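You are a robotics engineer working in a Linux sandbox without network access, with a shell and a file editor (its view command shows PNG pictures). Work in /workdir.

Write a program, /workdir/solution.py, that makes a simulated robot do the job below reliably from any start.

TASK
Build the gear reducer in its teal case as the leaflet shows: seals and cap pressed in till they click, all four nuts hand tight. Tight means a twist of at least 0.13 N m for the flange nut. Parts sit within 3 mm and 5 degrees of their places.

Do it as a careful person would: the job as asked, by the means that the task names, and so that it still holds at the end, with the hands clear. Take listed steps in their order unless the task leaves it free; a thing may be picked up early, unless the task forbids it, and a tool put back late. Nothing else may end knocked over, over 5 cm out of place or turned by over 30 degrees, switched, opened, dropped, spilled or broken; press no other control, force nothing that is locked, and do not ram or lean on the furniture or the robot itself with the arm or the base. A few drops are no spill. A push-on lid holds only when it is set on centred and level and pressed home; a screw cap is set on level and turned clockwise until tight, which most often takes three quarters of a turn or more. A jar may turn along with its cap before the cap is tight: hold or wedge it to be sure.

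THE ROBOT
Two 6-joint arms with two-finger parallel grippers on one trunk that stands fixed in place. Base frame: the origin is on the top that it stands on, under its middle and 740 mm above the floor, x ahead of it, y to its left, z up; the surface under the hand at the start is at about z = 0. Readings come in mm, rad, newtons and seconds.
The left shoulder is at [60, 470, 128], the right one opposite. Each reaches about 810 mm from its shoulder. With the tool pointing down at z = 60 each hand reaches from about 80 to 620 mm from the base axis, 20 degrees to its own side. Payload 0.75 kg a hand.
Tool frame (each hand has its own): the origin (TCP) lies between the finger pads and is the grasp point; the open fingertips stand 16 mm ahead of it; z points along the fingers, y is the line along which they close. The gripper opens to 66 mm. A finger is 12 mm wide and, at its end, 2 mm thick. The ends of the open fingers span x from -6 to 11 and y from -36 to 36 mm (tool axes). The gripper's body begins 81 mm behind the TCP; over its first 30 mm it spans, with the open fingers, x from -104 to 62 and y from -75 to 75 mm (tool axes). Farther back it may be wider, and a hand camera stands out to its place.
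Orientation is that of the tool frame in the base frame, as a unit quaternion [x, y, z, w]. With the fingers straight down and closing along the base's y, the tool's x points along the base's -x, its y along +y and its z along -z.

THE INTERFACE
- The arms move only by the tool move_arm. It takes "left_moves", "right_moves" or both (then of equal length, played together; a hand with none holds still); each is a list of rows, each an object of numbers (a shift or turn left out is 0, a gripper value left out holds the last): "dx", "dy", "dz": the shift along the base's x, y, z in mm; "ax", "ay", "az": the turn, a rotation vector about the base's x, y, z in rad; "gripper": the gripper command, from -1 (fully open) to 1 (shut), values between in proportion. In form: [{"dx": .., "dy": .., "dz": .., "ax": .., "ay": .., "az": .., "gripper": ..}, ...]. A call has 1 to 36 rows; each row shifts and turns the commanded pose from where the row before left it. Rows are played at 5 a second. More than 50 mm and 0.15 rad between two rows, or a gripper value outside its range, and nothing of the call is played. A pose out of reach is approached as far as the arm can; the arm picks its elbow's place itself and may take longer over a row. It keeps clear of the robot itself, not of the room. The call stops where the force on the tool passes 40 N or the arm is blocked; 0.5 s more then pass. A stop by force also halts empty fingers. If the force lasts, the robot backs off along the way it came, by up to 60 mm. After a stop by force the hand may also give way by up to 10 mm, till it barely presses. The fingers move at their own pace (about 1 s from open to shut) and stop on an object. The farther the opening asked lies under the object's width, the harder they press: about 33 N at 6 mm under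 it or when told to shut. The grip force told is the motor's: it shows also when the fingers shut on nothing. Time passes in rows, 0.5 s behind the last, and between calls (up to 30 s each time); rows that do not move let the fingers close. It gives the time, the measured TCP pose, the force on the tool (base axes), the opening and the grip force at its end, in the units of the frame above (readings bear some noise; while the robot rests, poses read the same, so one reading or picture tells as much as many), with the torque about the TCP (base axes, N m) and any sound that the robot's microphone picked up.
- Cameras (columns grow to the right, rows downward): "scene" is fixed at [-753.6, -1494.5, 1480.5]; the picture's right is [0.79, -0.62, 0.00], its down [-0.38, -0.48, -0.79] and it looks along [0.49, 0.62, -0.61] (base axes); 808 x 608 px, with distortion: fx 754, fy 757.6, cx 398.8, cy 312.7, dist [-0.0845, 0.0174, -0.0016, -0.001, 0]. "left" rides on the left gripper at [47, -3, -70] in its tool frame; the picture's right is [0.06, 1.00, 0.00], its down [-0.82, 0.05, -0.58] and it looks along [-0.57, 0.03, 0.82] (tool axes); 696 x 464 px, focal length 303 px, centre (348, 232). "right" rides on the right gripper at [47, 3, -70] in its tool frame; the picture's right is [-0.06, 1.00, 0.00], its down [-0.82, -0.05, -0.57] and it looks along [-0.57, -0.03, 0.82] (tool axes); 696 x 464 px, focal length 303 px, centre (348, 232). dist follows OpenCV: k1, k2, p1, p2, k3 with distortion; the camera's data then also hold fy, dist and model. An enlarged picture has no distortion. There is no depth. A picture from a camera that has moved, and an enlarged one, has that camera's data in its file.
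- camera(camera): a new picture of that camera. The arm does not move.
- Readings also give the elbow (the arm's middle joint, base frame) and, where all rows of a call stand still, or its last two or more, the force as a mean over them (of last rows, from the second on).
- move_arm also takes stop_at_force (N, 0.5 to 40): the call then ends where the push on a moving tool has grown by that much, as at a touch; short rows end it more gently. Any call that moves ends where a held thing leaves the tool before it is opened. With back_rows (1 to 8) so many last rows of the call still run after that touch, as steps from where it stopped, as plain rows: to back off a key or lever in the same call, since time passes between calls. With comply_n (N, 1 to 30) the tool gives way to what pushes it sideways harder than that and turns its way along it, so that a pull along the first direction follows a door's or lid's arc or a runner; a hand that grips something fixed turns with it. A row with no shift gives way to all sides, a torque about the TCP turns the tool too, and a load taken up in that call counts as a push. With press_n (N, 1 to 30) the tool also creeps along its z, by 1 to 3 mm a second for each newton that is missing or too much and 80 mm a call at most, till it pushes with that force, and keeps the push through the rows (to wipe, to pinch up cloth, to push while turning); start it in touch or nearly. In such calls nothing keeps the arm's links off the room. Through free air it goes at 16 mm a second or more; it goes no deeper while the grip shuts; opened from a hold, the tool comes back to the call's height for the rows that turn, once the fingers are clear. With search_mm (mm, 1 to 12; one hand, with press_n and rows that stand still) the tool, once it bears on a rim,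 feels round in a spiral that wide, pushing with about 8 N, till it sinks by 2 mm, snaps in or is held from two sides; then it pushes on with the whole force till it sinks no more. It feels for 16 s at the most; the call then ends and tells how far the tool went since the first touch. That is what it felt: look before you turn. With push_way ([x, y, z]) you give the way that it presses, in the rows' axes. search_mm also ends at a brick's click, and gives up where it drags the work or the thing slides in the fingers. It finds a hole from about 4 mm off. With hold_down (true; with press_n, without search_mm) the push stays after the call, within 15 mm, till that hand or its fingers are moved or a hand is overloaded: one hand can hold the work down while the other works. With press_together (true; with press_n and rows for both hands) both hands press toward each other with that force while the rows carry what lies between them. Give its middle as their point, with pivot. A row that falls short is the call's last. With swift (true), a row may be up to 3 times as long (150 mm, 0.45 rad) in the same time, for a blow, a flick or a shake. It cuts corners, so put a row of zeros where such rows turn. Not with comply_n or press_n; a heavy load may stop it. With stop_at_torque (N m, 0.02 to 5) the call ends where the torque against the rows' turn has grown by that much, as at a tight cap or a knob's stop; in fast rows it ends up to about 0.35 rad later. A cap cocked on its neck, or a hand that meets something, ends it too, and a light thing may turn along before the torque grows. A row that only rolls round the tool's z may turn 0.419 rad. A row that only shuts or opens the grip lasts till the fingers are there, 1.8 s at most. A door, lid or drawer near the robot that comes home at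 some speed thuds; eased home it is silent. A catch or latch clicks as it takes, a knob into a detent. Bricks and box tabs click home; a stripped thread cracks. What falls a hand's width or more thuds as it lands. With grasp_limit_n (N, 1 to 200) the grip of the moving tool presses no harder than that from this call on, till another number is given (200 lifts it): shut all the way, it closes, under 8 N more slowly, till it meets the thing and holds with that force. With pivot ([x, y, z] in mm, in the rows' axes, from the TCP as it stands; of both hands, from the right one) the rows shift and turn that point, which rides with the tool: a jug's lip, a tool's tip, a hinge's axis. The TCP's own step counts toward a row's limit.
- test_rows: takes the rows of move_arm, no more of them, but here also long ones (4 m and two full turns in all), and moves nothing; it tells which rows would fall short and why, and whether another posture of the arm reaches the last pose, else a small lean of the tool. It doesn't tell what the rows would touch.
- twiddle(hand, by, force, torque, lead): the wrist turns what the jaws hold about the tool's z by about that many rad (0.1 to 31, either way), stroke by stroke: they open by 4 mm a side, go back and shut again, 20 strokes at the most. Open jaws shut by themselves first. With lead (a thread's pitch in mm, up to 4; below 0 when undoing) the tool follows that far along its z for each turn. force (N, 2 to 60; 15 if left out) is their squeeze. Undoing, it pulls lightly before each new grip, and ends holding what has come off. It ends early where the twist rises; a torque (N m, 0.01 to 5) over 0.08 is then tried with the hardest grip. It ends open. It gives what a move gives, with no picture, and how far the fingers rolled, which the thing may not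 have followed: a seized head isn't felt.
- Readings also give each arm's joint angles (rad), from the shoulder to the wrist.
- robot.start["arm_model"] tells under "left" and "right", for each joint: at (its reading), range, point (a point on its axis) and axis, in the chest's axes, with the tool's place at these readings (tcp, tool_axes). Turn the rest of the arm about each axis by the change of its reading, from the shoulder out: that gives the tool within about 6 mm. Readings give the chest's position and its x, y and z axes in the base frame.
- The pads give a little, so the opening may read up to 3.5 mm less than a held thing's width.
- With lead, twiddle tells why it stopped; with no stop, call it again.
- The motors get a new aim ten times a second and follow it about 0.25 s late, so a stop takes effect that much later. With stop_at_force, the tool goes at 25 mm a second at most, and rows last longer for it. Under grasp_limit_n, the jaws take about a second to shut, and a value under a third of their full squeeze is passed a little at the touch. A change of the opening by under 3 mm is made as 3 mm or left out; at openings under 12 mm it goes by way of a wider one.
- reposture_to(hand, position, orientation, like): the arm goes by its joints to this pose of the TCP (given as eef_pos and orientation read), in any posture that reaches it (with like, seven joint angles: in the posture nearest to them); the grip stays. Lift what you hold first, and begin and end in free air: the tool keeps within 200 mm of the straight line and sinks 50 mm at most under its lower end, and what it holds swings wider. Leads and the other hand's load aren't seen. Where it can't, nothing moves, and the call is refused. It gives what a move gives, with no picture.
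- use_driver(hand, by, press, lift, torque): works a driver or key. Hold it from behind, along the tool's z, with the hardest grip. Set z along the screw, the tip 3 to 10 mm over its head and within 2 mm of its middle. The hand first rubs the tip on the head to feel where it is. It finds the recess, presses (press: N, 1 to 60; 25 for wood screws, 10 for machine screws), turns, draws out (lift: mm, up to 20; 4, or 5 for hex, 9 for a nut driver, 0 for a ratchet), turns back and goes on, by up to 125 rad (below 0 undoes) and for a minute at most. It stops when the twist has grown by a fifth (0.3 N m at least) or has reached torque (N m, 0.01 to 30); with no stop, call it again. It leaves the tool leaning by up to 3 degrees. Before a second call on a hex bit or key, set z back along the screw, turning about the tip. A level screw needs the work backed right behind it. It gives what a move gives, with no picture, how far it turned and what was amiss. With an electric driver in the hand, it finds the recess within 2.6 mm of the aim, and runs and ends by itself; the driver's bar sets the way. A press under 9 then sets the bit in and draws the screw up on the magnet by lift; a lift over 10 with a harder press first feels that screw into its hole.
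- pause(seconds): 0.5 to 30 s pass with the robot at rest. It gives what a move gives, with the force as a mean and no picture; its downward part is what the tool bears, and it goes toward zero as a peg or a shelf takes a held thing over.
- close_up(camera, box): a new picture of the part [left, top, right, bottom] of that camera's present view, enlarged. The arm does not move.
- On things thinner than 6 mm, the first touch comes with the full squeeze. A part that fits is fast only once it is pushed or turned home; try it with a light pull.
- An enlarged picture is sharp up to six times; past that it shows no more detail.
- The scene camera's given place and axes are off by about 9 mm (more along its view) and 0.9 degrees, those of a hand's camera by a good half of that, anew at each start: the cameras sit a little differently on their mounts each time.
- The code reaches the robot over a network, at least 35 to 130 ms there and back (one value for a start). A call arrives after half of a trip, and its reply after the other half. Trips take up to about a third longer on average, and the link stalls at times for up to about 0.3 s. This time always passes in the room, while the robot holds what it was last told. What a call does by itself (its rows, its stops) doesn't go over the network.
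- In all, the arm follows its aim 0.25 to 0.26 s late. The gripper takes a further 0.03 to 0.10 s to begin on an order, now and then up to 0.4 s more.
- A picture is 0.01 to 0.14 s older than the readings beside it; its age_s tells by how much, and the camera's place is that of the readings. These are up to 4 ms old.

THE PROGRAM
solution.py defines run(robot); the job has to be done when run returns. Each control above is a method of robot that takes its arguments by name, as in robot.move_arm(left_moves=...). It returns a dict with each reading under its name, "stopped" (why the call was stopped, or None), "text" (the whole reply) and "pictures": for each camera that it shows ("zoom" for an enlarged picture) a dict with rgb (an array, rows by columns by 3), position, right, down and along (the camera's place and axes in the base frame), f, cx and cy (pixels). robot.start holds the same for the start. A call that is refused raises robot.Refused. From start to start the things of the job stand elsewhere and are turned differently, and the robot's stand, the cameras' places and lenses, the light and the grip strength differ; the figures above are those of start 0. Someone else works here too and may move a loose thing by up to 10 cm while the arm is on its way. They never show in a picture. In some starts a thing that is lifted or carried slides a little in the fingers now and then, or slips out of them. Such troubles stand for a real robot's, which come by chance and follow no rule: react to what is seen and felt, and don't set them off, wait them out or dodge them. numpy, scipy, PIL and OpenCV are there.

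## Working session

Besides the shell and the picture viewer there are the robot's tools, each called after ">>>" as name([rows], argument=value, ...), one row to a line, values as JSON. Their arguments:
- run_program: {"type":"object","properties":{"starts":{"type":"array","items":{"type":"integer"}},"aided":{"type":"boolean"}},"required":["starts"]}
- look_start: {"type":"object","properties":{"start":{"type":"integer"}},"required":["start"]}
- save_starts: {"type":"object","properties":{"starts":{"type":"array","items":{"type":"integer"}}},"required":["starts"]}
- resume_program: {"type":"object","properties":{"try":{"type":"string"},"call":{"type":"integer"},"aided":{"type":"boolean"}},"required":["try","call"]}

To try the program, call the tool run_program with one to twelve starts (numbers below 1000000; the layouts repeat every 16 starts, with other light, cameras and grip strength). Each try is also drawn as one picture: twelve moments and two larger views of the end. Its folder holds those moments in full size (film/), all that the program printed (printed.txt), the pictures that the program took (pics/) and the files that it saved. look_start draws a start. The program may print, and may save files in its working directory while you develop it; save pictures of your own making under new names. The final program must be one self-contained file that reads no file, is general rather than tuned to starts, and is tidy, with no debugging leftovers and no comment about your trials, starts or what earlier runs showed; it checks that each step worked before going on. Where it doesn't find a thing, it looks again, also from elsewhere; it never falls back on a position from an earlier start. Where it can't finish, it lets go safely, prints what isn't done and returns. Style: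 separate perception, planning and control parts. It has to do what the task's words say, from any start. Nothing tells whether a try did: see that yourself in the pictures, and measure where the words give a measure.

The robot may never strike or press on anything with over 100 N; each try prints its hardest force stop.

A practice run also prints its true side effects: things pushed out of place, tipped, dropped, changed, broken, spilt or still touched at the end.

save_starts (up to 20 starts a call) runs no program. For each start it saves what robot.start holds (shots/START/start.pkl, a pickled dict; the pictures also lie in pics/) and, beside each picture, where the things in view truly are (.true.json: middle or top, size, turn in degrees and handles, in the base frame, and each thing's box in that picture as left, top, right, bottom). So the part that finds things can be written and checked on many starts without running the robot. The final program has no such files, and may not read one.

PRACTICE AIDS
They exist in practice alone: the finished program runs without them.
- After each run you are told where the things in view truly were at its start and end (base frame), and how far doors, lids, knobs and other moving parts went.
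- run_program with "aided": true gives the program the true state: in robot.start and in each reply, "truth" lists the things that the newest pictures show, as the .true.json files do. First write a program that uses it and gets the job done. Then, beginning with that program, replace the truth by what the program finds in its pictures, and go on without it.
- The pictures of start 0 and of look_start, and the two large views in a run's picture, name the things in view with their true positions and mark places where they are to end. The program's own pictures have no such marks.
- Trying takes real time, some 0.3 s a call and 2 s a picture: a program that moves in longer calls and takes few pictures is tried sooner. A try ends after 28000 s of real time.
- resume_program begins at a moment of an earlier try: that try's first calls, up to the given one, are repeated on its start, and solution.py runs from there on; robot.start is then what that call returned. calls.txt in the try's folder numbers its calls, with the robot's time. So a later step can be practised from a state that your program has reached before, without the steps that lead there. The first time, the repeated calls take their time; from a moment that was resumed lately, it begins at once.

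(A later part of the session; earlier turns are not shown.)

```bash
cd /workdir; cat src/e_vision.py src/f_calibration.py src/g_scene.py
```

```text
# ======================================================================================
# PERCEPTION: pictures and edge fitting
# ======================================================================================


class View:
    """A picture with its camera. 'read' is the camera's pose as read, 'pose' the best estimate."""

    def __init__(self, picture, side=None, tool_read=None, opening=None):
        self.side, self.tool_read, self.tool, self.opening = side, tool_read, tool_read, opening
        self.rgb = picture["rgb"]
        self.f, self.centre = picture["f"], np.array([picture["cx"], picture["cy"]], float)
        axes = np.array([picture["right"], picture["down"], picture["along"]], float).T
        self.read = pose(picture["position"], Rotation.from_matrix(axes).as_matrix())
        self.pose = self.read
        logs = np.log(cv2.GaussianBlur(self.rgb.astype(np.float32), (0, 0), 0.7) + 12)
        self.cues = logs @ np.float32([[1 / 3, 1, 0], [1 / 3, -1, 1], [1 / 3, 0, -1]])
        self.hidden = np.zeros(self.rgb.shape[:2], np.uint8)

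    @property
    def eye(self):
        return self.pose[:3, 3]

    def depth(self, points):
        return (points - self.eye) @ self.pose[:3, 2]

    def project(self, points):
        local = (np.asarray(points, float) - self.eye) @ self.pose[:3, :3]
        return local[..., :2] / np.maximum(local[..., 2:], 1.0) * self.f + self.centre

    def ray(self, pixels):
        flat = (np.asarray(pixels, float) - self.centre) / self.f
        return np.concatenate([flat, np.ones(flat.shape[:-1] + (1,))], -1) @ self.pose[:3, :3].T

    def on_level(self, pixels, z):
        rays = self.ray(pixels)
        return self.eye + rays * (z - self.eye[2]) / np.minimum(rays[..., 2:], -1e-3)

    def sample(self, pixels, image=None):
        pixels = np.asarray(pixels, np.float32)
        flat = pixels.reshape(-1, 2)
        padded = np.pad(flat, ((0, -len(flat) % 1024 + 1024), (0, 0))).reshape(-1, 1024, 2)
        image = self.cues if image is None else image
        values = cv2.remap(image, padded, None, cv2.INTER_LINEAR, borderMode=cv2.BORDER_REPLICATE)
        return values.reshape((-1,) + image.shape[2:])[:len(flat)].reshape(pixels.shape[:-1] + image.shape[2:])

    def shows(self, pixels, hidden=None):
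        height, width = self.hidden.shape
        inside = ((pixels > 3) & (pixels < (width - 4, height - 4))).all(-1)
        return inside & (self.sample(pixels, self.hidden if hidden is None else hidden) == 0)

    def hide(self, points, margin=3):
        """Marks the hull of these points as covered by something near."""
        points = points[self.depth(points) > 5]
        if len(points) > 2:
            hull = cv2.convexHull(np.clip(self.project(points), -20000, 20000).astype(np.int32))
            cv2.fillPoly(self.hidden, [hull], 255)
            cv2.polylines(self.hidden, [hull], True, 255, 2 * margin + 1)

    def normals(self, outline):
        """Pixels of an outline's points and the outward directions across it in the picture."""
        pixels = self.project(outline.points)
        along = unit(self.project(outline.points + 0.1 * outline.along) - pixels)
        normals = along[:, ::-1] * (1, -1)
        outward = self.project(outline.points + 0.1 * outline.across) - pixels
        return pixels, normals * np.where((outward * normals).sum(1) < 0, -1, 1)[:, None]


def edge_strength(change, cue):
    """How strongly colour changes look like the edges that their cues describe."""
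    vague = ~cue.any(-1)
    size = np.sqrt(((change * np.float32([0.7, 1.5, 1.5])) ** 2).sum(-1))
    return np.where(vague, size, (change * cue).sum(-1))


def find_edges(view, outline, reach, faint):
    """Looks across an outline for its edges. Gives pixels, normals, offsets and which were found."""
    pixels, normals = view.normals(outline)
    pitch = max(0.5, reach / 14)
    gap = max(1, int(round(1.0 / pitch)))
    offsets = np.arange(-np.ceil(reach / pitch) - gap, np.ceil(reach / pitch) + gap + 1) * pitch
    across = pixels[:, None] + offsets[None, :, None] * normals[:, None]
    sideways = normals[:, None, ::-1] * (1.2, -1.2)
    strips = sum(view.sample(across + k * sideways) for k in (-1, 0, 1)) / 3
    strength = edge_strength(strips[:, 2 * gap:] - strips[:, :-2 * gap], outline.cue[:, None])
    offsets = offsets[gap:-gap]
    peak = np.zeros(strength.shape, bool)
    peak[:, 1:-1] = (strength[:, 1:-1] >= strength[:, 2:]) & (strength[:, 1:-1] > strength[:, :-2])
    merit = np.sqrt(np.maximum(strength, 0)) * peak * (1 - 0.4 * (offsets / reach) ** 2)
    rows, best = np.arange(len(outline)), np.clip(merit.argmax(1), 1, len(offsets) - 2)
    before, at, after = (strength[rows, best + k] for k in (-1, 0, 1))
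    fine = np.clip(0.5 * (before - after) / np.minimum(before - 2 * at + after, -1e-6), -1, 1)
    found = peak[rows, best] & (at > faint)
    return pixels, normals, offsets[best] + fine * pitch, found


@dataclass
class Fit:
    """A shape's pose in a picture, what the picture tells of it and how well the edges agree."""
    pose: np.ndarray
    information: np.ndarray
    matched: int
    share: float

    def spread(self, prior):
        return np.linalg.inv(self.information + np.linalg.inv(prior))


def seen_outline(view, shape, frame):
    outline = shape(carry(inverse(frame), view.eye)).placed(frame)
    return outline[view.shows(view.project(outline.points)) & (view.depth(outline.points) > 10)]


def fit_shape(views, shape, guess, prior, reaches, start=None, faint=0.06):
    """Fits a shape (its outline as a function of the eye) to pictures. Reaches are in mm."""
    views = views if isinstance(views, list) else [views]
    frame, stiffness = guess if start is None else start, np.linalg.inv(prior)
    information, matched, total = np.zeros((6, 6)), 0, 0
    for reach in reaches:
        slopes, misses, grains, total = [], [], [], 0
        for view in views:
            outline = seen_outline(view, shape, frame)
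            if len(outline) < 4:
                continue
            scale = view.f / np.median(view.depth(outline.points))
            window = max(2.0, reach * scale)
            pixels, normals, offsets, found = find_edges(view, outline, window, faint)
            points, flat = outline.points[found], (pixels[found] - view.centre) / view.f
            gradient = np.c_[normals[found], -(normals[found] * flat).sum(1)] @ view.pose[:3, :3].T
            gradient *= view.f / view.depth(points)[:, None]
            slopes.append(np.c_[gradient, np.cross(points - frame[:3, 3], gradient)])
            misses.append(offsets[found])
            grains.append(np.tile([max(0.6, 0.12 * scale), window], (found.sum(), 1)))
            total += len(outline)
        if not total:
            return Fit(frame, np.zeros((6, 6)), 0, 0.0)
        slopes, misses, (grain, window) = np.vstack(slopes), np.concatenate(misses), np.vstack(grains).T
        pull, step = difference(guess, frame), np.zeros(6)
        for shrink in (0.7, 0.5, 0.35, 0.25, 0.2, 0.2):
            width = np.maximum(grain, window * shrink)
            weights = 1 / (1 + ((misses - slopes @ step) / width) ** 2) ** 2 / (2.5 * width) ** 2
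            information = slopes.T @ (slopes * weights[:, None])
            step = np.linalg.solve(information + stiffness, slopes.T @ (weights * misses) + stiffness @ pull)
        matched = int((abs(misses - slopes @ step) < 1.6 * grain).sum())
        frame = nudged(frame, step)
    return Fit(frame, information, matched, matched / total)


def edge_score(view, outline, pixels, normals, gap):
    """The mean edge strength along outlines drawn at these pixels (any leading axes)."""
    smooth = cv2.GaussianBlur(view.cues, (0, 0), 0.6 * gap)
    change = view.sample(pixels + gap * normals, smooth) - view.sample(pixels - gap * normals, smooth)
    return (np.clip(edge_strength(change, outline.cue), -0.3, 0.3) * view.shows(pixels)).mean(-1)


def best_shifts(view, shape, frame, reach, pitch, count=1):
    """Slides a shape sideways to the line of sight, and gives the poses at which its edges match best."""
    outline = seen_outline(view, shape, frame)
    if len(outline) < 8:
        return [frame]
    outline = outline[::max(1, len(outline) // 150)]
    depth = np.median(view.depth(outline.points))
    scale = view.f / depth
    pixels, normals = view.normals(outline)
    steps = np.arange(-reach, reach + 0.1, pitch) * scale
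    grid = np.stack(np.meshgrid(steps, steps), -1)
    score = edge_score(view, outline, pixels + grid[:, :, None], normals, max(1.0, 0.8 * pitch * scale))
    score = np.where(score >= cv2.dilate(score.astype(np.float32), np.ones((5, 5))) - 1e-6, score, -1)
    order = np.argsort(-score.ravel())[:count]
    return [shifted(frame, view.pose[:3, :2] @ shift / scale) for shift in grid.reshape(-1, 2)[order]]


# ======================================================================================
# PERCEPTION: calibration
# ======================================================================================


class Calibration:
    """One Gaussian over each arm's reading errors, its camera's mount and the case's pose.

    An arm has 27 numbers: six joint offsets, a shift and a turn of the tool, a shift that grows
    with the tool's place, and a shift and a turn of the camera on the tool.
    """
    ARM = np.r_[rad([0.8, 0.4, 0.4, 2.5, 1.8, 1.5]), [4.0] * 3, rad([0.3] * 3), [0.004] * 9, [5.0] * 3, rad([0.4] * 3)]
    CASE = np.r_[60.0, 60.0, 0.05, rad([0.02, 0.02, 20.0])]
    SPANS = {"left": slice(0, 27), "right": slice(27, 54)}
    MIDDLE = np.array([330.0, 0.0, 170.0])

    def __init__(self, arms):
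        self.arms = arms
        self.scale = np.r_[self.ARM, self.ARM, self.CASE]
        self.state, self.covariance = np.zeros(60), np.diag(self.scale ** 2)
        self.rough_case = np.eye(4)

    def _numbers(self, side, state):
        return (self.state if state is None else state)[self.SPANS[side]]

    def case(self, state=None):
        return nudged(self.rough_case, (self.state if state is None else state)[54:])

    def tool(self, side, read, state=None):
        """Where a tool truly is when it is read at this pose."""
        arm, numbers = self.arms[side], self._numbers(side, state)
        q = arm.solve(read)
        step = difference(arm.tool(q + numbers[:6]), arm.tool(q)) + numbers[6:12]
        step[:3] += numbers[12:21].reshape(3, 3) @ (read[:3, 3] - self.MIDDLE)
        return nudged(read, step)

    def reading_for(self, side, tool):
        """What the tool's pose will read when it truly is at this pose."""
        read = tool
        for _ in range(3):
            read = nudged(read, difference(tool, self.tool(side, read)))
        return read

    def mount(self, view, state=None):
        return nudged(inverse(view.tool_read) @ view.read, self._numbers(view.side, state)[21:])

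    def camera(self, view, state=None):
        return self.tool(view.side, view.tool_read, state) @ self.mount(view, state)

    def place(self, view):
        """Gives a hand camera's view the best known poses, and marks what its fingers cover."""
        view.tool, view.pose = self.tool(view.side, view.tool_read), self.camera(view)
        view.hidden[:] = 0
        for corners in finger_hulls(view.opening):
            view.hide(carry(view.tool, corners), int(view.f / 60))
        return view

    def learn_case(self, view, fit):
        assumed = view.pose
        return self._learn(lambda state: assumed @ inverse(self.camera(view, state)) @ self.case(state),
                           fit, spread(0.2, 0.06))

    def learn_fingers(self, view, fit):
        assumed = view.pose
        return self._learn(lambda state: assumed @ inverse(self.mount(view, state)), fit, spread(0.3, 0.1))

    def _learn(self, predict, fit, floor):
        """An iterated Kalman step. A fit that is far off the prediction is left out."""
        noise = fit.spread(spread(50, 20)) + floor
        state = self.state
        for _ in range(2):
            expected = predict(state)
            slopes = np.array([difference(predict(state + 0.01 * size * axis), expected) / (0.01 * size)
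                               for size, axis in zip(self.scale, np.eye(60))]).T
            miss = difference(fit.pose, expected) + slopes @ (state - self.state)
            weight = np.linalg.inv(slopes @ self.covariance @ slopes.T + noise)
            gain = self.covariance @ slopes.T @ weight
            state = self.state + gain @ miss
        if miss @ weight @ miss > 45:
            return False
        self.state, self.covariance = state, self.covariance - gain @ slopes @ self.covariance
        return True

# ======================================================================================
# PERCEPTION: colours and the case
# ======================================================================================

TABLE_TINT = np.float32([0.13, 0.33])


def tints(view):
    """A view's cues with the table's brightness taken as 0 and the colour cast taken out."""
    sample = view.cues[::4, ::4][view.hidden[::4, ::4] == 0]
    table = TABLE_TINT
    for width in (0.2, 0.1, 0.07):
        near = sample[(abs(sample[:, 1:] - table) < width).all(1) & (sample[:, 0] > 4.0)]
        if len(near) < 50:
            return view.cues - np.float32([4.9, 0, 0])
        table = np.median(near[:, 1:], axis=0)
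    return view.cues - np.float32(np.r_[np.median(near[:, 0]), table - TABLE_TINT])


def blobs(mask):
    """The pixels of each connected patch of a mask, the largest first."""
    count, labels, stats, _ = cv2.connectedComponentsWithStats(mask.astype(np.uint8))
    order = 1 + np.argsort(-stats[1:, cv2.CC_STAT_AREA])
    return [np.argwhere(labels == label)[:, ::-1].astype(float) for label in order[:30]]


def spot_case(views):
    """Roughly where the case stands: its floor is the largest reddish patch."""
    best, best_area = None, 1500.0
    for view in views:
        tint = tints(view)
        for pixels in blobs((tint[..., 1] > 0.42) & (tint[..., 2] < 0.45) & (view.hidden == 0))[:1]:
            points = view.on_level(pixels, FLOOR)
            area = (view.depth(points) ** 3).sum() / view.f ** 2 / (view.eye[2] - FLOOR)
            if area > best_area:
                best, best_area = points.mean(0) * (1, 1, 0), area
    return best


def search_case(view, rough, spins, reach):
    """Fits the empty case in a view whose camera may be some degrees off."""
    starts = []
    for spin in spins:
        frame = best_shifts(view, empty_case, spun(rough, spin), reach, 3)[0]
        starts.append(fit_shape(view, empty_case, frame, spread(10, 3, spin=8), [7, 6, 4, 3]))
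    frame = max(starts, key=lambda fit: fit.matched).pose
    tilts = [nudged(frame, np.r_[0, 0, 0, tilt]) for tilt in 0.06 * np.array([0 * X, X, -X, Y, -Y])]
    fits = [fit_shape(view, empty_case, best_shifts(view, empty_case, tilted, 8, 2)[0], spread(10, 3), [5, 4, 3, 2, 1.5, 1, 1])
            for tilted in tilts]
    return max(fits, key=lambda fit: fit.matched)


def fit_fingers(view, reach):
    """Finds the hand's own fingers in its picture, as a pose of the tool."""
    def shape(_eye):
        return finger_outline(view.opening)

    view.hidden[:] = 0
    starts = [view.tool]
    if reach:
        starts = [best_shifts(view, shape, shifted(view.tool, depth * view.pose[:3, 2]), reach, 1)[0] for depth in (-8, 0, 8)]
    fits = [fit_shape(view, shape, start, spread(6, 0.4), [4, 3, 2, 1, 0.5, 0.5], faint=0.15) for start in starts]
    return max(fits, key=lambda fit: fit.matched)


# ======================================================================================
# PERCEPTION: measuring parts
# ======================================================================================

FINE_REACHES = [1.5, 1.0, 0.8, 0.6, 0.5]


def best_spin(view, shape, frame, period, count):
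    """Turns a shape about its axis to where its edges match best."""
    def score(turned):
        outline = seen_outline(view, shape, turned)
        return edge_score(view, outline, *view.normals(outline), 1.5) if len(outline) > 8 else -1

    return max((spun(frame, angle) for angle in np.arange(count) * period / count), key=score)


def measure_on_table(view, item, reach):
    """Fits a part that stands within reach of where it is thought to be."""
    part, fits = item.part, []
    middle = carry(item.pose, 0.7 * part.height * Z)
    for frame in best_shifts(view, part, item.pose, reach, max(0.8, reach / 14), 3):
        seen = view.on_level(view.project(middle + frame[:3, 3] - item.place), middle[2])
        frame = shifted(item.pose, seen - middle)
        if part.fold > 1:
            frame = best_spin(view, part, frame, 2 * np.pi / part.fold, 8)
        fits.append(fit_shape(view, part, frame, spread(3, 0.3, 1.5, 5), [2.5] * (part.fold == 1) + FINE_REACHES))
    return max(fits, key=lambda fit: fit.matched)


def measure_in_hand(view, part, expected):
    """Fits a held part. The pads let it slide along them and pitch, but hardly anything else."""
    axes, pads = np.kron(np.eye(2), view.tool[:3, :3]), carry(view.tool, [PAD, 0, TIP - 3])
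    prior = np.diag(np.r_[2.5, 0.6, 2.5, rad([1.0, 3.0, 2.0])] ** 2)
    lever = moved_origin(expected[:3, 3] - pads)
    prior = lever @ axes @ prior @ axes.T @ lever.T
    fits = [fit_shape(view, part, expected, prior, FINE_REACHES, start)
            for start in [expected] + best_shifts(view, part, expected, 7, 0.7, 2)]
    for pitch in rad([5, -5, 10, -10, 16, -16, 23, -23]):
        if max(fit.share for fit in fits) < 0.6:
            start = best_shifts(view, part, turned_about(expected, pads, pitch * view.tool[:3, 1]), 9, 0.7)[0]
            fits.append(fit_shape(view, part, start, prior, FINE_REACHES))
    return max(fits, key=lambda fit: fit.matched)


def measure_in_seat(view, part, shape, seat):
    """Fits a part that has been set on its seat. It may stand too high or be cocked."""
    prior = spread(0.7, 6, 4, 4)
    starts = [raised(seat, height) for height in (0, 3, 7, 12)]
    starts += [nudged(seat, np.r_[0.22 * part.radius * Z, 0.22 * way]) for way in radial(np.arange(6) * np.pi / 3)]
    fits = []
    for start in starts:
        if part.fold > 1:
            start = best_spin(view, shape, start, 2 * np.pi / part.fold, 8)
        fits.append(fit_shape(view, shape, start, prior, FINE_REACHES))
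        if fits[-1].share > 0.7:
            break
    return max(fits, key=lambda fit: fit.matched)


def measure_key(view, shaft):
    """How clearly the hollow shaft's key shows, and the shaft's pose with its x through the key."""
    frame = fit_shape(view, HOLLOW_SHAFT, shaft, spread(1.5, 0.5, 1, 0.01), FINE_REACHES).pose
    towards = heading(carry(inverse(frame), view.eye))
    angles = towards + rad(np.arange(-75, 76, 1.0))
    outlines = [KEY.placed(spun(frame, angle)) for angle in angles]
    pixels, normals = (np.array(column) for column in zip(*map(view.normals, outlines)))
    scores = edge_score(view, KEY, pixels, normals, 2.0)
    return scores.max(), spun(shaft, angles[scores.argmax()])


def measure_assembly(view, bench, held=()):
    """Where the case appears to be from the arm's present posture."""
    shape = bench.assembly(view.eye, held)
    lever = moved_origin(bench.case.place - view.tool[:3, 3])
    prior = lever @ spread(1.5, 0.3) @ lever.T
    return fit_shape(view, shape, bench.case.pose, prior, [3, 2, 1.5, 1, 0.7, 0.7])
```

```bash
cd /workdir; cat src/h_plan.py src/k_hand.py
```

```text
# ======================================================================================
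# PLANNING: tool poses and reach
# ======================================================================================

SIDES = {"left": 1, "right": -1}


def tool_axes(facing, lean=0.0):
    """A tool that points down, its camera looking towards 'facing' and its tip leaning that way."""
    return turn(facing * Z) @ turn(-lean * Y) @ TOOL_DOWN


def elbow_room(arm, tool):
    """How far an elbow may still swing out to the left, where the wall is."""
    q = arm.solve(tool)
    elbow = arm.shoulder[1] + arm.upper * np.sin(q[1] + arm.crook) * np.sin(q[0])
    return abs(arm.shoulder[1]) + 30 - elbow


def reachable(arm, tool, spare=20.0):
    """Whether an arm takes a pose with length to spare, inside its ranges and with its elbow in."""
    if arm.stretch(tool) < spare:
        return False
    q = arm.solve(tool)
    in_range = (q > arm.low + 0.15).all() and (q < arm.high - 0.15).all() and abs(q[3]) < 1.2 and q[4] > 0.25
    return in_range and elbow_room(arm, tool) > 0


def within_reach(arm, tool, spare=14.0, point=(0, 0, 0)):
    """A tool swung about one of its points as far as the arm's reach and its elbow ask."""
    axis = np.cross(radial(heading(tool[:3, 3] - arm.shoulder)), Z)
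    for _ in range(90):
        way = 1 if arm.stretch(tool) < spare else -1 if elbow_room(arm, tool) < -5 else 0
        if not way:
            break
        tool = turned_about(tool, carry(tool, point), way * rad(0.5) * axis)
    return tool


def viewpoint(hand, target, distance, swing=0.0, lean=0.0):
    """A tool pose from which the camera sees a target clear of the fingers."""
    mount = hand.calibration.mount(hand.camera)
    local = mount[:3, 3] + distance * np.array([-np.sin(rad(17)), 0, np.cos(rad(17))])
    outward = heading(target - hand.arm.shoulder)
    axes = tool_axes(outward + swing, lean)
    for _ in range(30):
        if hand.arm.stretch(pose(target - axes @ local, axes)) >= 20:
            break
        axes = turn(rad(2) * np.cross(radial(outward), Z)) @ axes
    return pose(target - axes @ local, axes)


# ======================================================================================
# PLANNING: grasps
# ======================================================================================

LEANS = rad([0, 4, -4, 8, -8, 12, -12, 16, -16, 20, -20, 25, -25, 30, -30])
FACINGS = rad(np.arange(0, 360, 10))


def box_points(low, high, pitch):
    grids = np.meshgrid(*(np.linspace(a, b, int((b - a) / pitch) + 2) for a, b in zip(low, high)))
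    points = np.stack(grids, -1).reshape(-1, 3)
    return points[((points == low) | (points == high)).any(1)]


def finger_points():
    """Points on a finger, with y counted from its pad."""
    layers = []
    for z in np.r_[TIP:-30:-4, -34:-81:-9]:
        low, high = (np.interp(-z, [-TIP, 20, 50], edge) for edge in ([-2.5, -16, -26], [9, 14, 17]))
        layers.append(box_points((low, 0, z), (high, min(42, 2 + 0.575 * (TIP - z)), z), 6 if z > -30 else 10))
    return np.unique(np.vstack(layers), axis=0)


FINGER_POINTS = finger_points()
BODY_POINTS = np.vstack([box_points((-25, -75, -111), (35, 75, -81), 11), box_points((42, -15, -100), (66, 15, -66), 9),
                         box_points((-104, -22, -140), (-55, 22, -92), 11)])


def hand_points(opening):
    return np.vstack([(FINGER_POINTS + opening / 2 * Y) * (1, side, 1) for side in (1, -1)] + [BODY_POINTS])


def grasp_pose(grip, facing, lean):
    """The tool's pose in the frame of the part that it grips."""
    axes, depth = tool_axes(facing, lean), (grip.high - grip.low) / 2
    middle = np.r_[grip.centre, grip.low + depth] + grip.aside * axes[:, 1]
    return pose(middle - axes @ [PAD, 0, TIP - depth], axes)


@dataclass
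class Seat:
    """Where a part is to go."""
    pose: np.ndarray
    rims: tuple                 # the heights above it at which the part may catch on its way down
    release: float = 0.0        # the fingers get no farther than this above it
    keyed: bool = False         # whether the part's turn about its axis matters
    hosts: tuple = ()           # things that the fingertips may touch
    twists: tuple = (0.0,)      # turns to try where it catches

    @property
    def entry(self):
        return self.rims[0]


@dataclass
class Hold:
    """How a hand takes a part: the tool's facing in the part's frame at the pick and at the seat."""
    side: str
    grip: Grip
    lean: float
    taken: float
    set_down: float
    merit: float

    @property
    def grasp(self):
        return grasp_pose(self.grip, self.taken, self.lean)


def rate_tool(arm, tool, rise, points, clearance):
    """The merit of working at a tool pose that is reached from so far above."""
    if not (reachable(arm, tool, 18) and reachable(arm, raised(tool, rise), 12)):
        return -np.inf
    room = clearance(carry(tool, points))
    if room < 1.0:
        return -np.inf
    return 8 * np.log(room) - 0.12 * max(0.0, 50 - arm.stretch(tool)) - 0.8 * arm.solve(tool)[5] ** 2


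def plan_hold(bench, arms, item, seat):
    """The best way for one hand to take a part to a seat, or None."""
    at_pick, at_seat = bench.clearance([item]), bench.clearance([item, *seat.hosts])
    best = None
    for grip in item.part.grips:
        opened, loosened = hand_points(grip.width + 2 * grip.room), hand_points(grip.width + 3)
        takes = np.array(grip.facings) if grip.facings else FACINGS
        sets = takes if seat.keyed else FACINGS
        for lean in LEANS:
            toll = 0.35 * np.degrees(abs(lean)) + (6 if grip.aside else 0)
            if best and best.merit > 16 * np.log(12) - toll:
                break
            for side, arm in arms.items():
                placed = np.array([rate_tool(arm, raised(seat.pose, seat.release) @ grasp_pose(grip, facing, lean),
                                             seat.entry - seat.release + 10, loosened, at_seat) for facing in sets])
                if not np.isfinite(placed).any():
                    continue
                picked = np.array([rate_tool(arm, item.pose @ grasp_pose(grip, facing, lean), 25, opened, at_pick)
                                   for facing in takes])
                take, put = ((picked + placed).argmax(),) * 2 if seat.keyed else (picked.argmax(), placed.argmax())
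                merit = picked[take] + placed[put] - toll
                if np.isfinite(merit) and (best is None or merit > best.merit):
                    best = Hold(side, grip, lean, takes[take], sets[put], merit)
    return best


def plan_press(bench, arms, item, spans):
    """A hand, its pose and its opening for pressing on a part's top with both fingertips."""
    clearance, best, best_merit = bench.clearance([item]), None, -np.inf
    for span in spans:
        points, grip = hand_points(span), Grip(span, item.part.height, item.part.height)
        for lean in LEANS:
            for side, arm in arms.items():
                for facing in FACINGS:
                    tool = item.pose @ raised(grasp_pose(grip, facing, lean), 5 * abs(np.sin(lean)))
                    merit = rate_tool(arm, tool, 20, points, clearance) - 0.7 * np.degrees(abs(lean))
                    if merit > best_merit:
                        best, best_merit = (side, tool, span), merit
            if best_merit > 8 * np.log(12) - 0.7 * np.degrees(abs(lean)):
                break
    return best

# ======================================================================================
# CONTROL: the arms
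# ======================================================================================

ROW_KEYS = ("dx", "dy", "dz", "ax", "ay", "az")
WIDEST = 66.0
FINGERTIPS = np.array([PAD, 0, TIP])
# How widely each joint's resting place scatters from move to move.
SCATTER = np.array([1.7, 1.5, 4.0, 1.9, 3.5, 2.4]) / 1000
# Joint steps too small to be worth starting: the other joints make up for them.
STICKING = np.array([0.4, 13.0, 1.0, 1.0, 0.8, 1.5]) / 1000


def joint_play(arm, q):
    """Half the play that friction leaves between each joint and its command."""
    span = length((arm.tool(q)[:3, 3] - arm.shoulder)[:2])
    return np.array([2.6, 2 + 0.03 * span, 6.5, 3.2, 2.5, 2.4]) / 1000


class Link:
    """The robot with its newest readings."""

    def __init__(self, robot):
        self.robot, self.readings = robot, robot.start

    def call(self, name, **arguments):
        self.readings = getattr(self.robot, name)(**arguments)
        return self.readings

    def picture(self, camera, box=None):
        reply = self.robot.camera(camera=camera) if box is None else self.robot.close_up(camera=camera, box=box)
        return reply["pictures"][camera if box is None else "zoom"]


class Hand:
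    """An arm with its gripper and camera. Its goals are true poses of the tool."""

    def __init__(self, link, side, calibration):
        self.link, self.side, self.calibration = link, side, calibration
        self.arm = calibration.arms[side]
        self.lose_course()
        self.camera = View(link.readings["pictures"][side], side, self.read, self.opening)

    def _reading(self, name):
        return self.link.readings[f"{self.side}_{name}"]

    @property
    def read(self):
        return pose(self._reading("eef_pos"), Rotation.from_quat(self._reading("orientation")).as_matrix())

    @property
    def tool(self):
        return self.calibration.tool(self.side, self.read)

    @property
    def opening(self):
        return self._reading("gripper_width")

    @property
    def force(self):
        return np.array(self._reading("wrist_force"))

    # ---- pictures

    def look(self, points=None):
        """A picture, enlarged to hold these points if any are given."""
        box = None
        if points is not None:
            camera, size = self.camera, np.array(self.camera.rgb.shape[1::-1])
            camera.pose = self.tool @ self.calibration.mount(camera)
            pixels = np.clip(camera.project(points), 0, size)
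            half = size / 2 * np.clip((np.ptp(pixels, axis=0) / size).max(), 1 / 6, 1)
            middle = np.clip((pixels.min(0) + pixels.max(0)) / 2, half, size - half)
            box = [int(edge) for edge in np.r_[middle - half, middle + half]]
        return self.calibration.place(View(self.link.picture(self.side, box), self.side, self.read, self.opening))

    # ---- where the joints rest, their scatter apart

    def lose_course(self):
        self.course, self.doubt = self.arm.solve(self.read), np.full(6, 0.02 ** 2)
        self.bearing = np.zeros(6)      # the way that each joint last moved
        self.sag = np.zeros(6)          # how far each joint's command lies beyond it, play apart

    def correct_course(self):
        """A Kalman step with the readings of a hand that touches nothing."""
        surprise = self.arm.solve(self.read) - self.course
        doubt = np.maximum(self.doubt, surprise ** 2 - 4 * SCATTER ** 2)
        gain = doubt / (doubt + SCATTER ** 2)
        self.course, self.sag, self.doubt = self.course + gain * surprise, self.sag - gain * surprise, doubt * (1 - gain)

    @property
    def aim(self):
        """Where the tool would rest if it touched nothing."""
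        return self.calibration.tool(self.side, self.arm.tool(self.course))

    # ---- motions

    def _joint_path(self, goals, pace, point):
        """Joint angles, row by row, along straight legs. A wide turn follows the joints' own way."""
        path, start = [], self.arm.tool(self.course)
        for goal in goals:
            end = self.calibration.reading_for(self.side, goal)
            q_start, q_end = self.arm.solve(start), self.arm.solve(end)
            step, roll = difference(end, start), abs(q_end - q_start)[5]
            count = int(np.ceil(max(length(step[:3]) / pace, max(length(step[3:]), roll) / 0.135, 1e-6)))
            for share in np.arange(1, count + 1) / count:
                tool = nudged(start, share * step)
                if max(length(step[3:]), roll) > 0.6:
                    tool[:3, :3] = self.arm.tool(q_start + share * (q_end - q_start))[:3, :3]
                path.append(self.arm.solve(within_reach(self.arm, tool, 8, point)))
            start = end
        return path

    def _rows(self, path, point):
        """Rows that lead the joints along a path, taking up their play where they turn back."""
        now, bearing, moving = self.course, self.bearing, np.zeros(6, bool)
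        rows, command = [], self.arm.tool(now + self.sag + bearing * joint_play(self.arm, now))
        for q in path:
            going = np.ones(6, bool)
            for joint in (1, 2, 3, 0, 4, 5):
                step = q[joint] - now[joint]
                going[joint] = abs(step) > STICKING[joint] or moving[joint] and step * bearing[joint] > 0
                if not going[joint]:
                    q = self.arm.with_joints_held(q, now, ~going, point)
            bearing = np.where(going, np.sign(q - now), bearing)
            now, moving, last = q, moving | going, command
            command = self.arm.tool(now + self.sag + bearing * joint_play(self.arm, now))
            step = difference(command, last)
            count = int(np.ceil(max(length(step[:3]) / 49.5, length(step[3:]) / 0.148, 1e-6)))
            rows += [dict(zip(ROW_KEYS, map(float, step / count))) for _ in range(count)]
        self.doubt = self.doubt + (0.025 * length(now - self.course)) ** 2 + (0.25 * SCATTER) ** 2
        self.doubt += (0.15 * (bearing - self.bearing) * joint_play(self.arm, now)) ** 2
        self.course, self.bearing = now, bearing
        return rows

    def play(self, rows, **options):
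        """Plays rows. Gives why they were stopped, or None."""
        for first in range(0, len(rows), 36):
            stopped = self.link.call("move_arm", **{f"{self.side}_moves": rows[first:first + 36]}, **options)["stopped"]
            if stopped:
                self.lose_course()
                return stopped
        return None

    def move(self, *goals, point=FINGERTIPS, pace=45.0, opening=None, touch=False, **options):
        """Moves through the goals. 'point' rides on the tool and is kept on its course most exactly."""
        rows = self._rows(self._joint_path(goals, pace, point), point) + [{"dz": 0.0}] * 2
        if opening is not None:
            rows[0]["gripper"] = self._grip_value(opening)
        stopped = self.play(rows, **options)
        if not (stopped or touch):
            self.correct_course()
        return stopped

    def travel(self, goal, level, **options):
        """Goes up to a level, across and down to the goal."""
        ends = [within_reach(self.arm, raised(end, level - end[2, 3])) for end in (self.aim, goal) if end[2, 3] < level - 5]
        if self.move(*ends, goal, **options):
            raise Trouble(f"the {self.side} arm was stopped on its way")

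    def settle(self, goal, point=FINGERTIPS, sideways=1.0, upward=1.5, tries=3):
        """Moves in free air until a point that rides on the tool is where the goal puts it."""
        for _ in range(tries):
            miss = carry(goal, point) - carry(self.tool, point)
            if length(miss[:2]) < sideways and abs(miss[2]) < upward:
                return
            self.move(goal, point=point, pace=12)

    def above(self, goal):
        return (carry(self.tool, FINGERTIPS) - carry(goal, FINGERTIPS))[2]

    def descend(self, goal):
        """Lowers the fingers to where they may touch something. Tells whether they got there."""
        self.move(goal, pace=7, touch=True)
        if 1.0 < abs(self.above(goal)) < 4:
            self.move(raised(goal, -0.8 * self.above(goal)), touch=True)
        return self.above(goal) < 1.8

    @property
    def clicked(self):
        return any(word in line for line in self.link.readings["text"].splitlines() if line.startswith("heard")
                   for word in ("snap", "click"))

    def bear_down(self, force):
        """Pushes down harder and harder, up to a force or a click, and eases off. Tells whether it clicked."""
        depth, clicked = 0.0, False
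        while not clicked and self.force[2] < force and depth < 1.6 * force:
            step = float(np.clip(0.7 * (force - self.force[2]), 3, 12))
            if self.play([{"dz": -step / 3}] * 3 + [{"dz": 0.0}] * 2):
                return self.clicked
            depth, clicked = depth + step, self.clicked
            note("   bear", depth, self.force, self.tool[:3, 3])
        if depth:
            self.play([{"dz": depth / 4}] * 4)
        return clicked

    @staticmethod
    def _grip_value(opening):
        return float(np.clip(1 - 2 * opening / WIDEST, -1, 1))

    def grip(self, opening, **options):
        """Sets the fingers and waits for them."""
        self.play([{"gripper": self._grip_value(opening)}], **options)
        return self.opening
```

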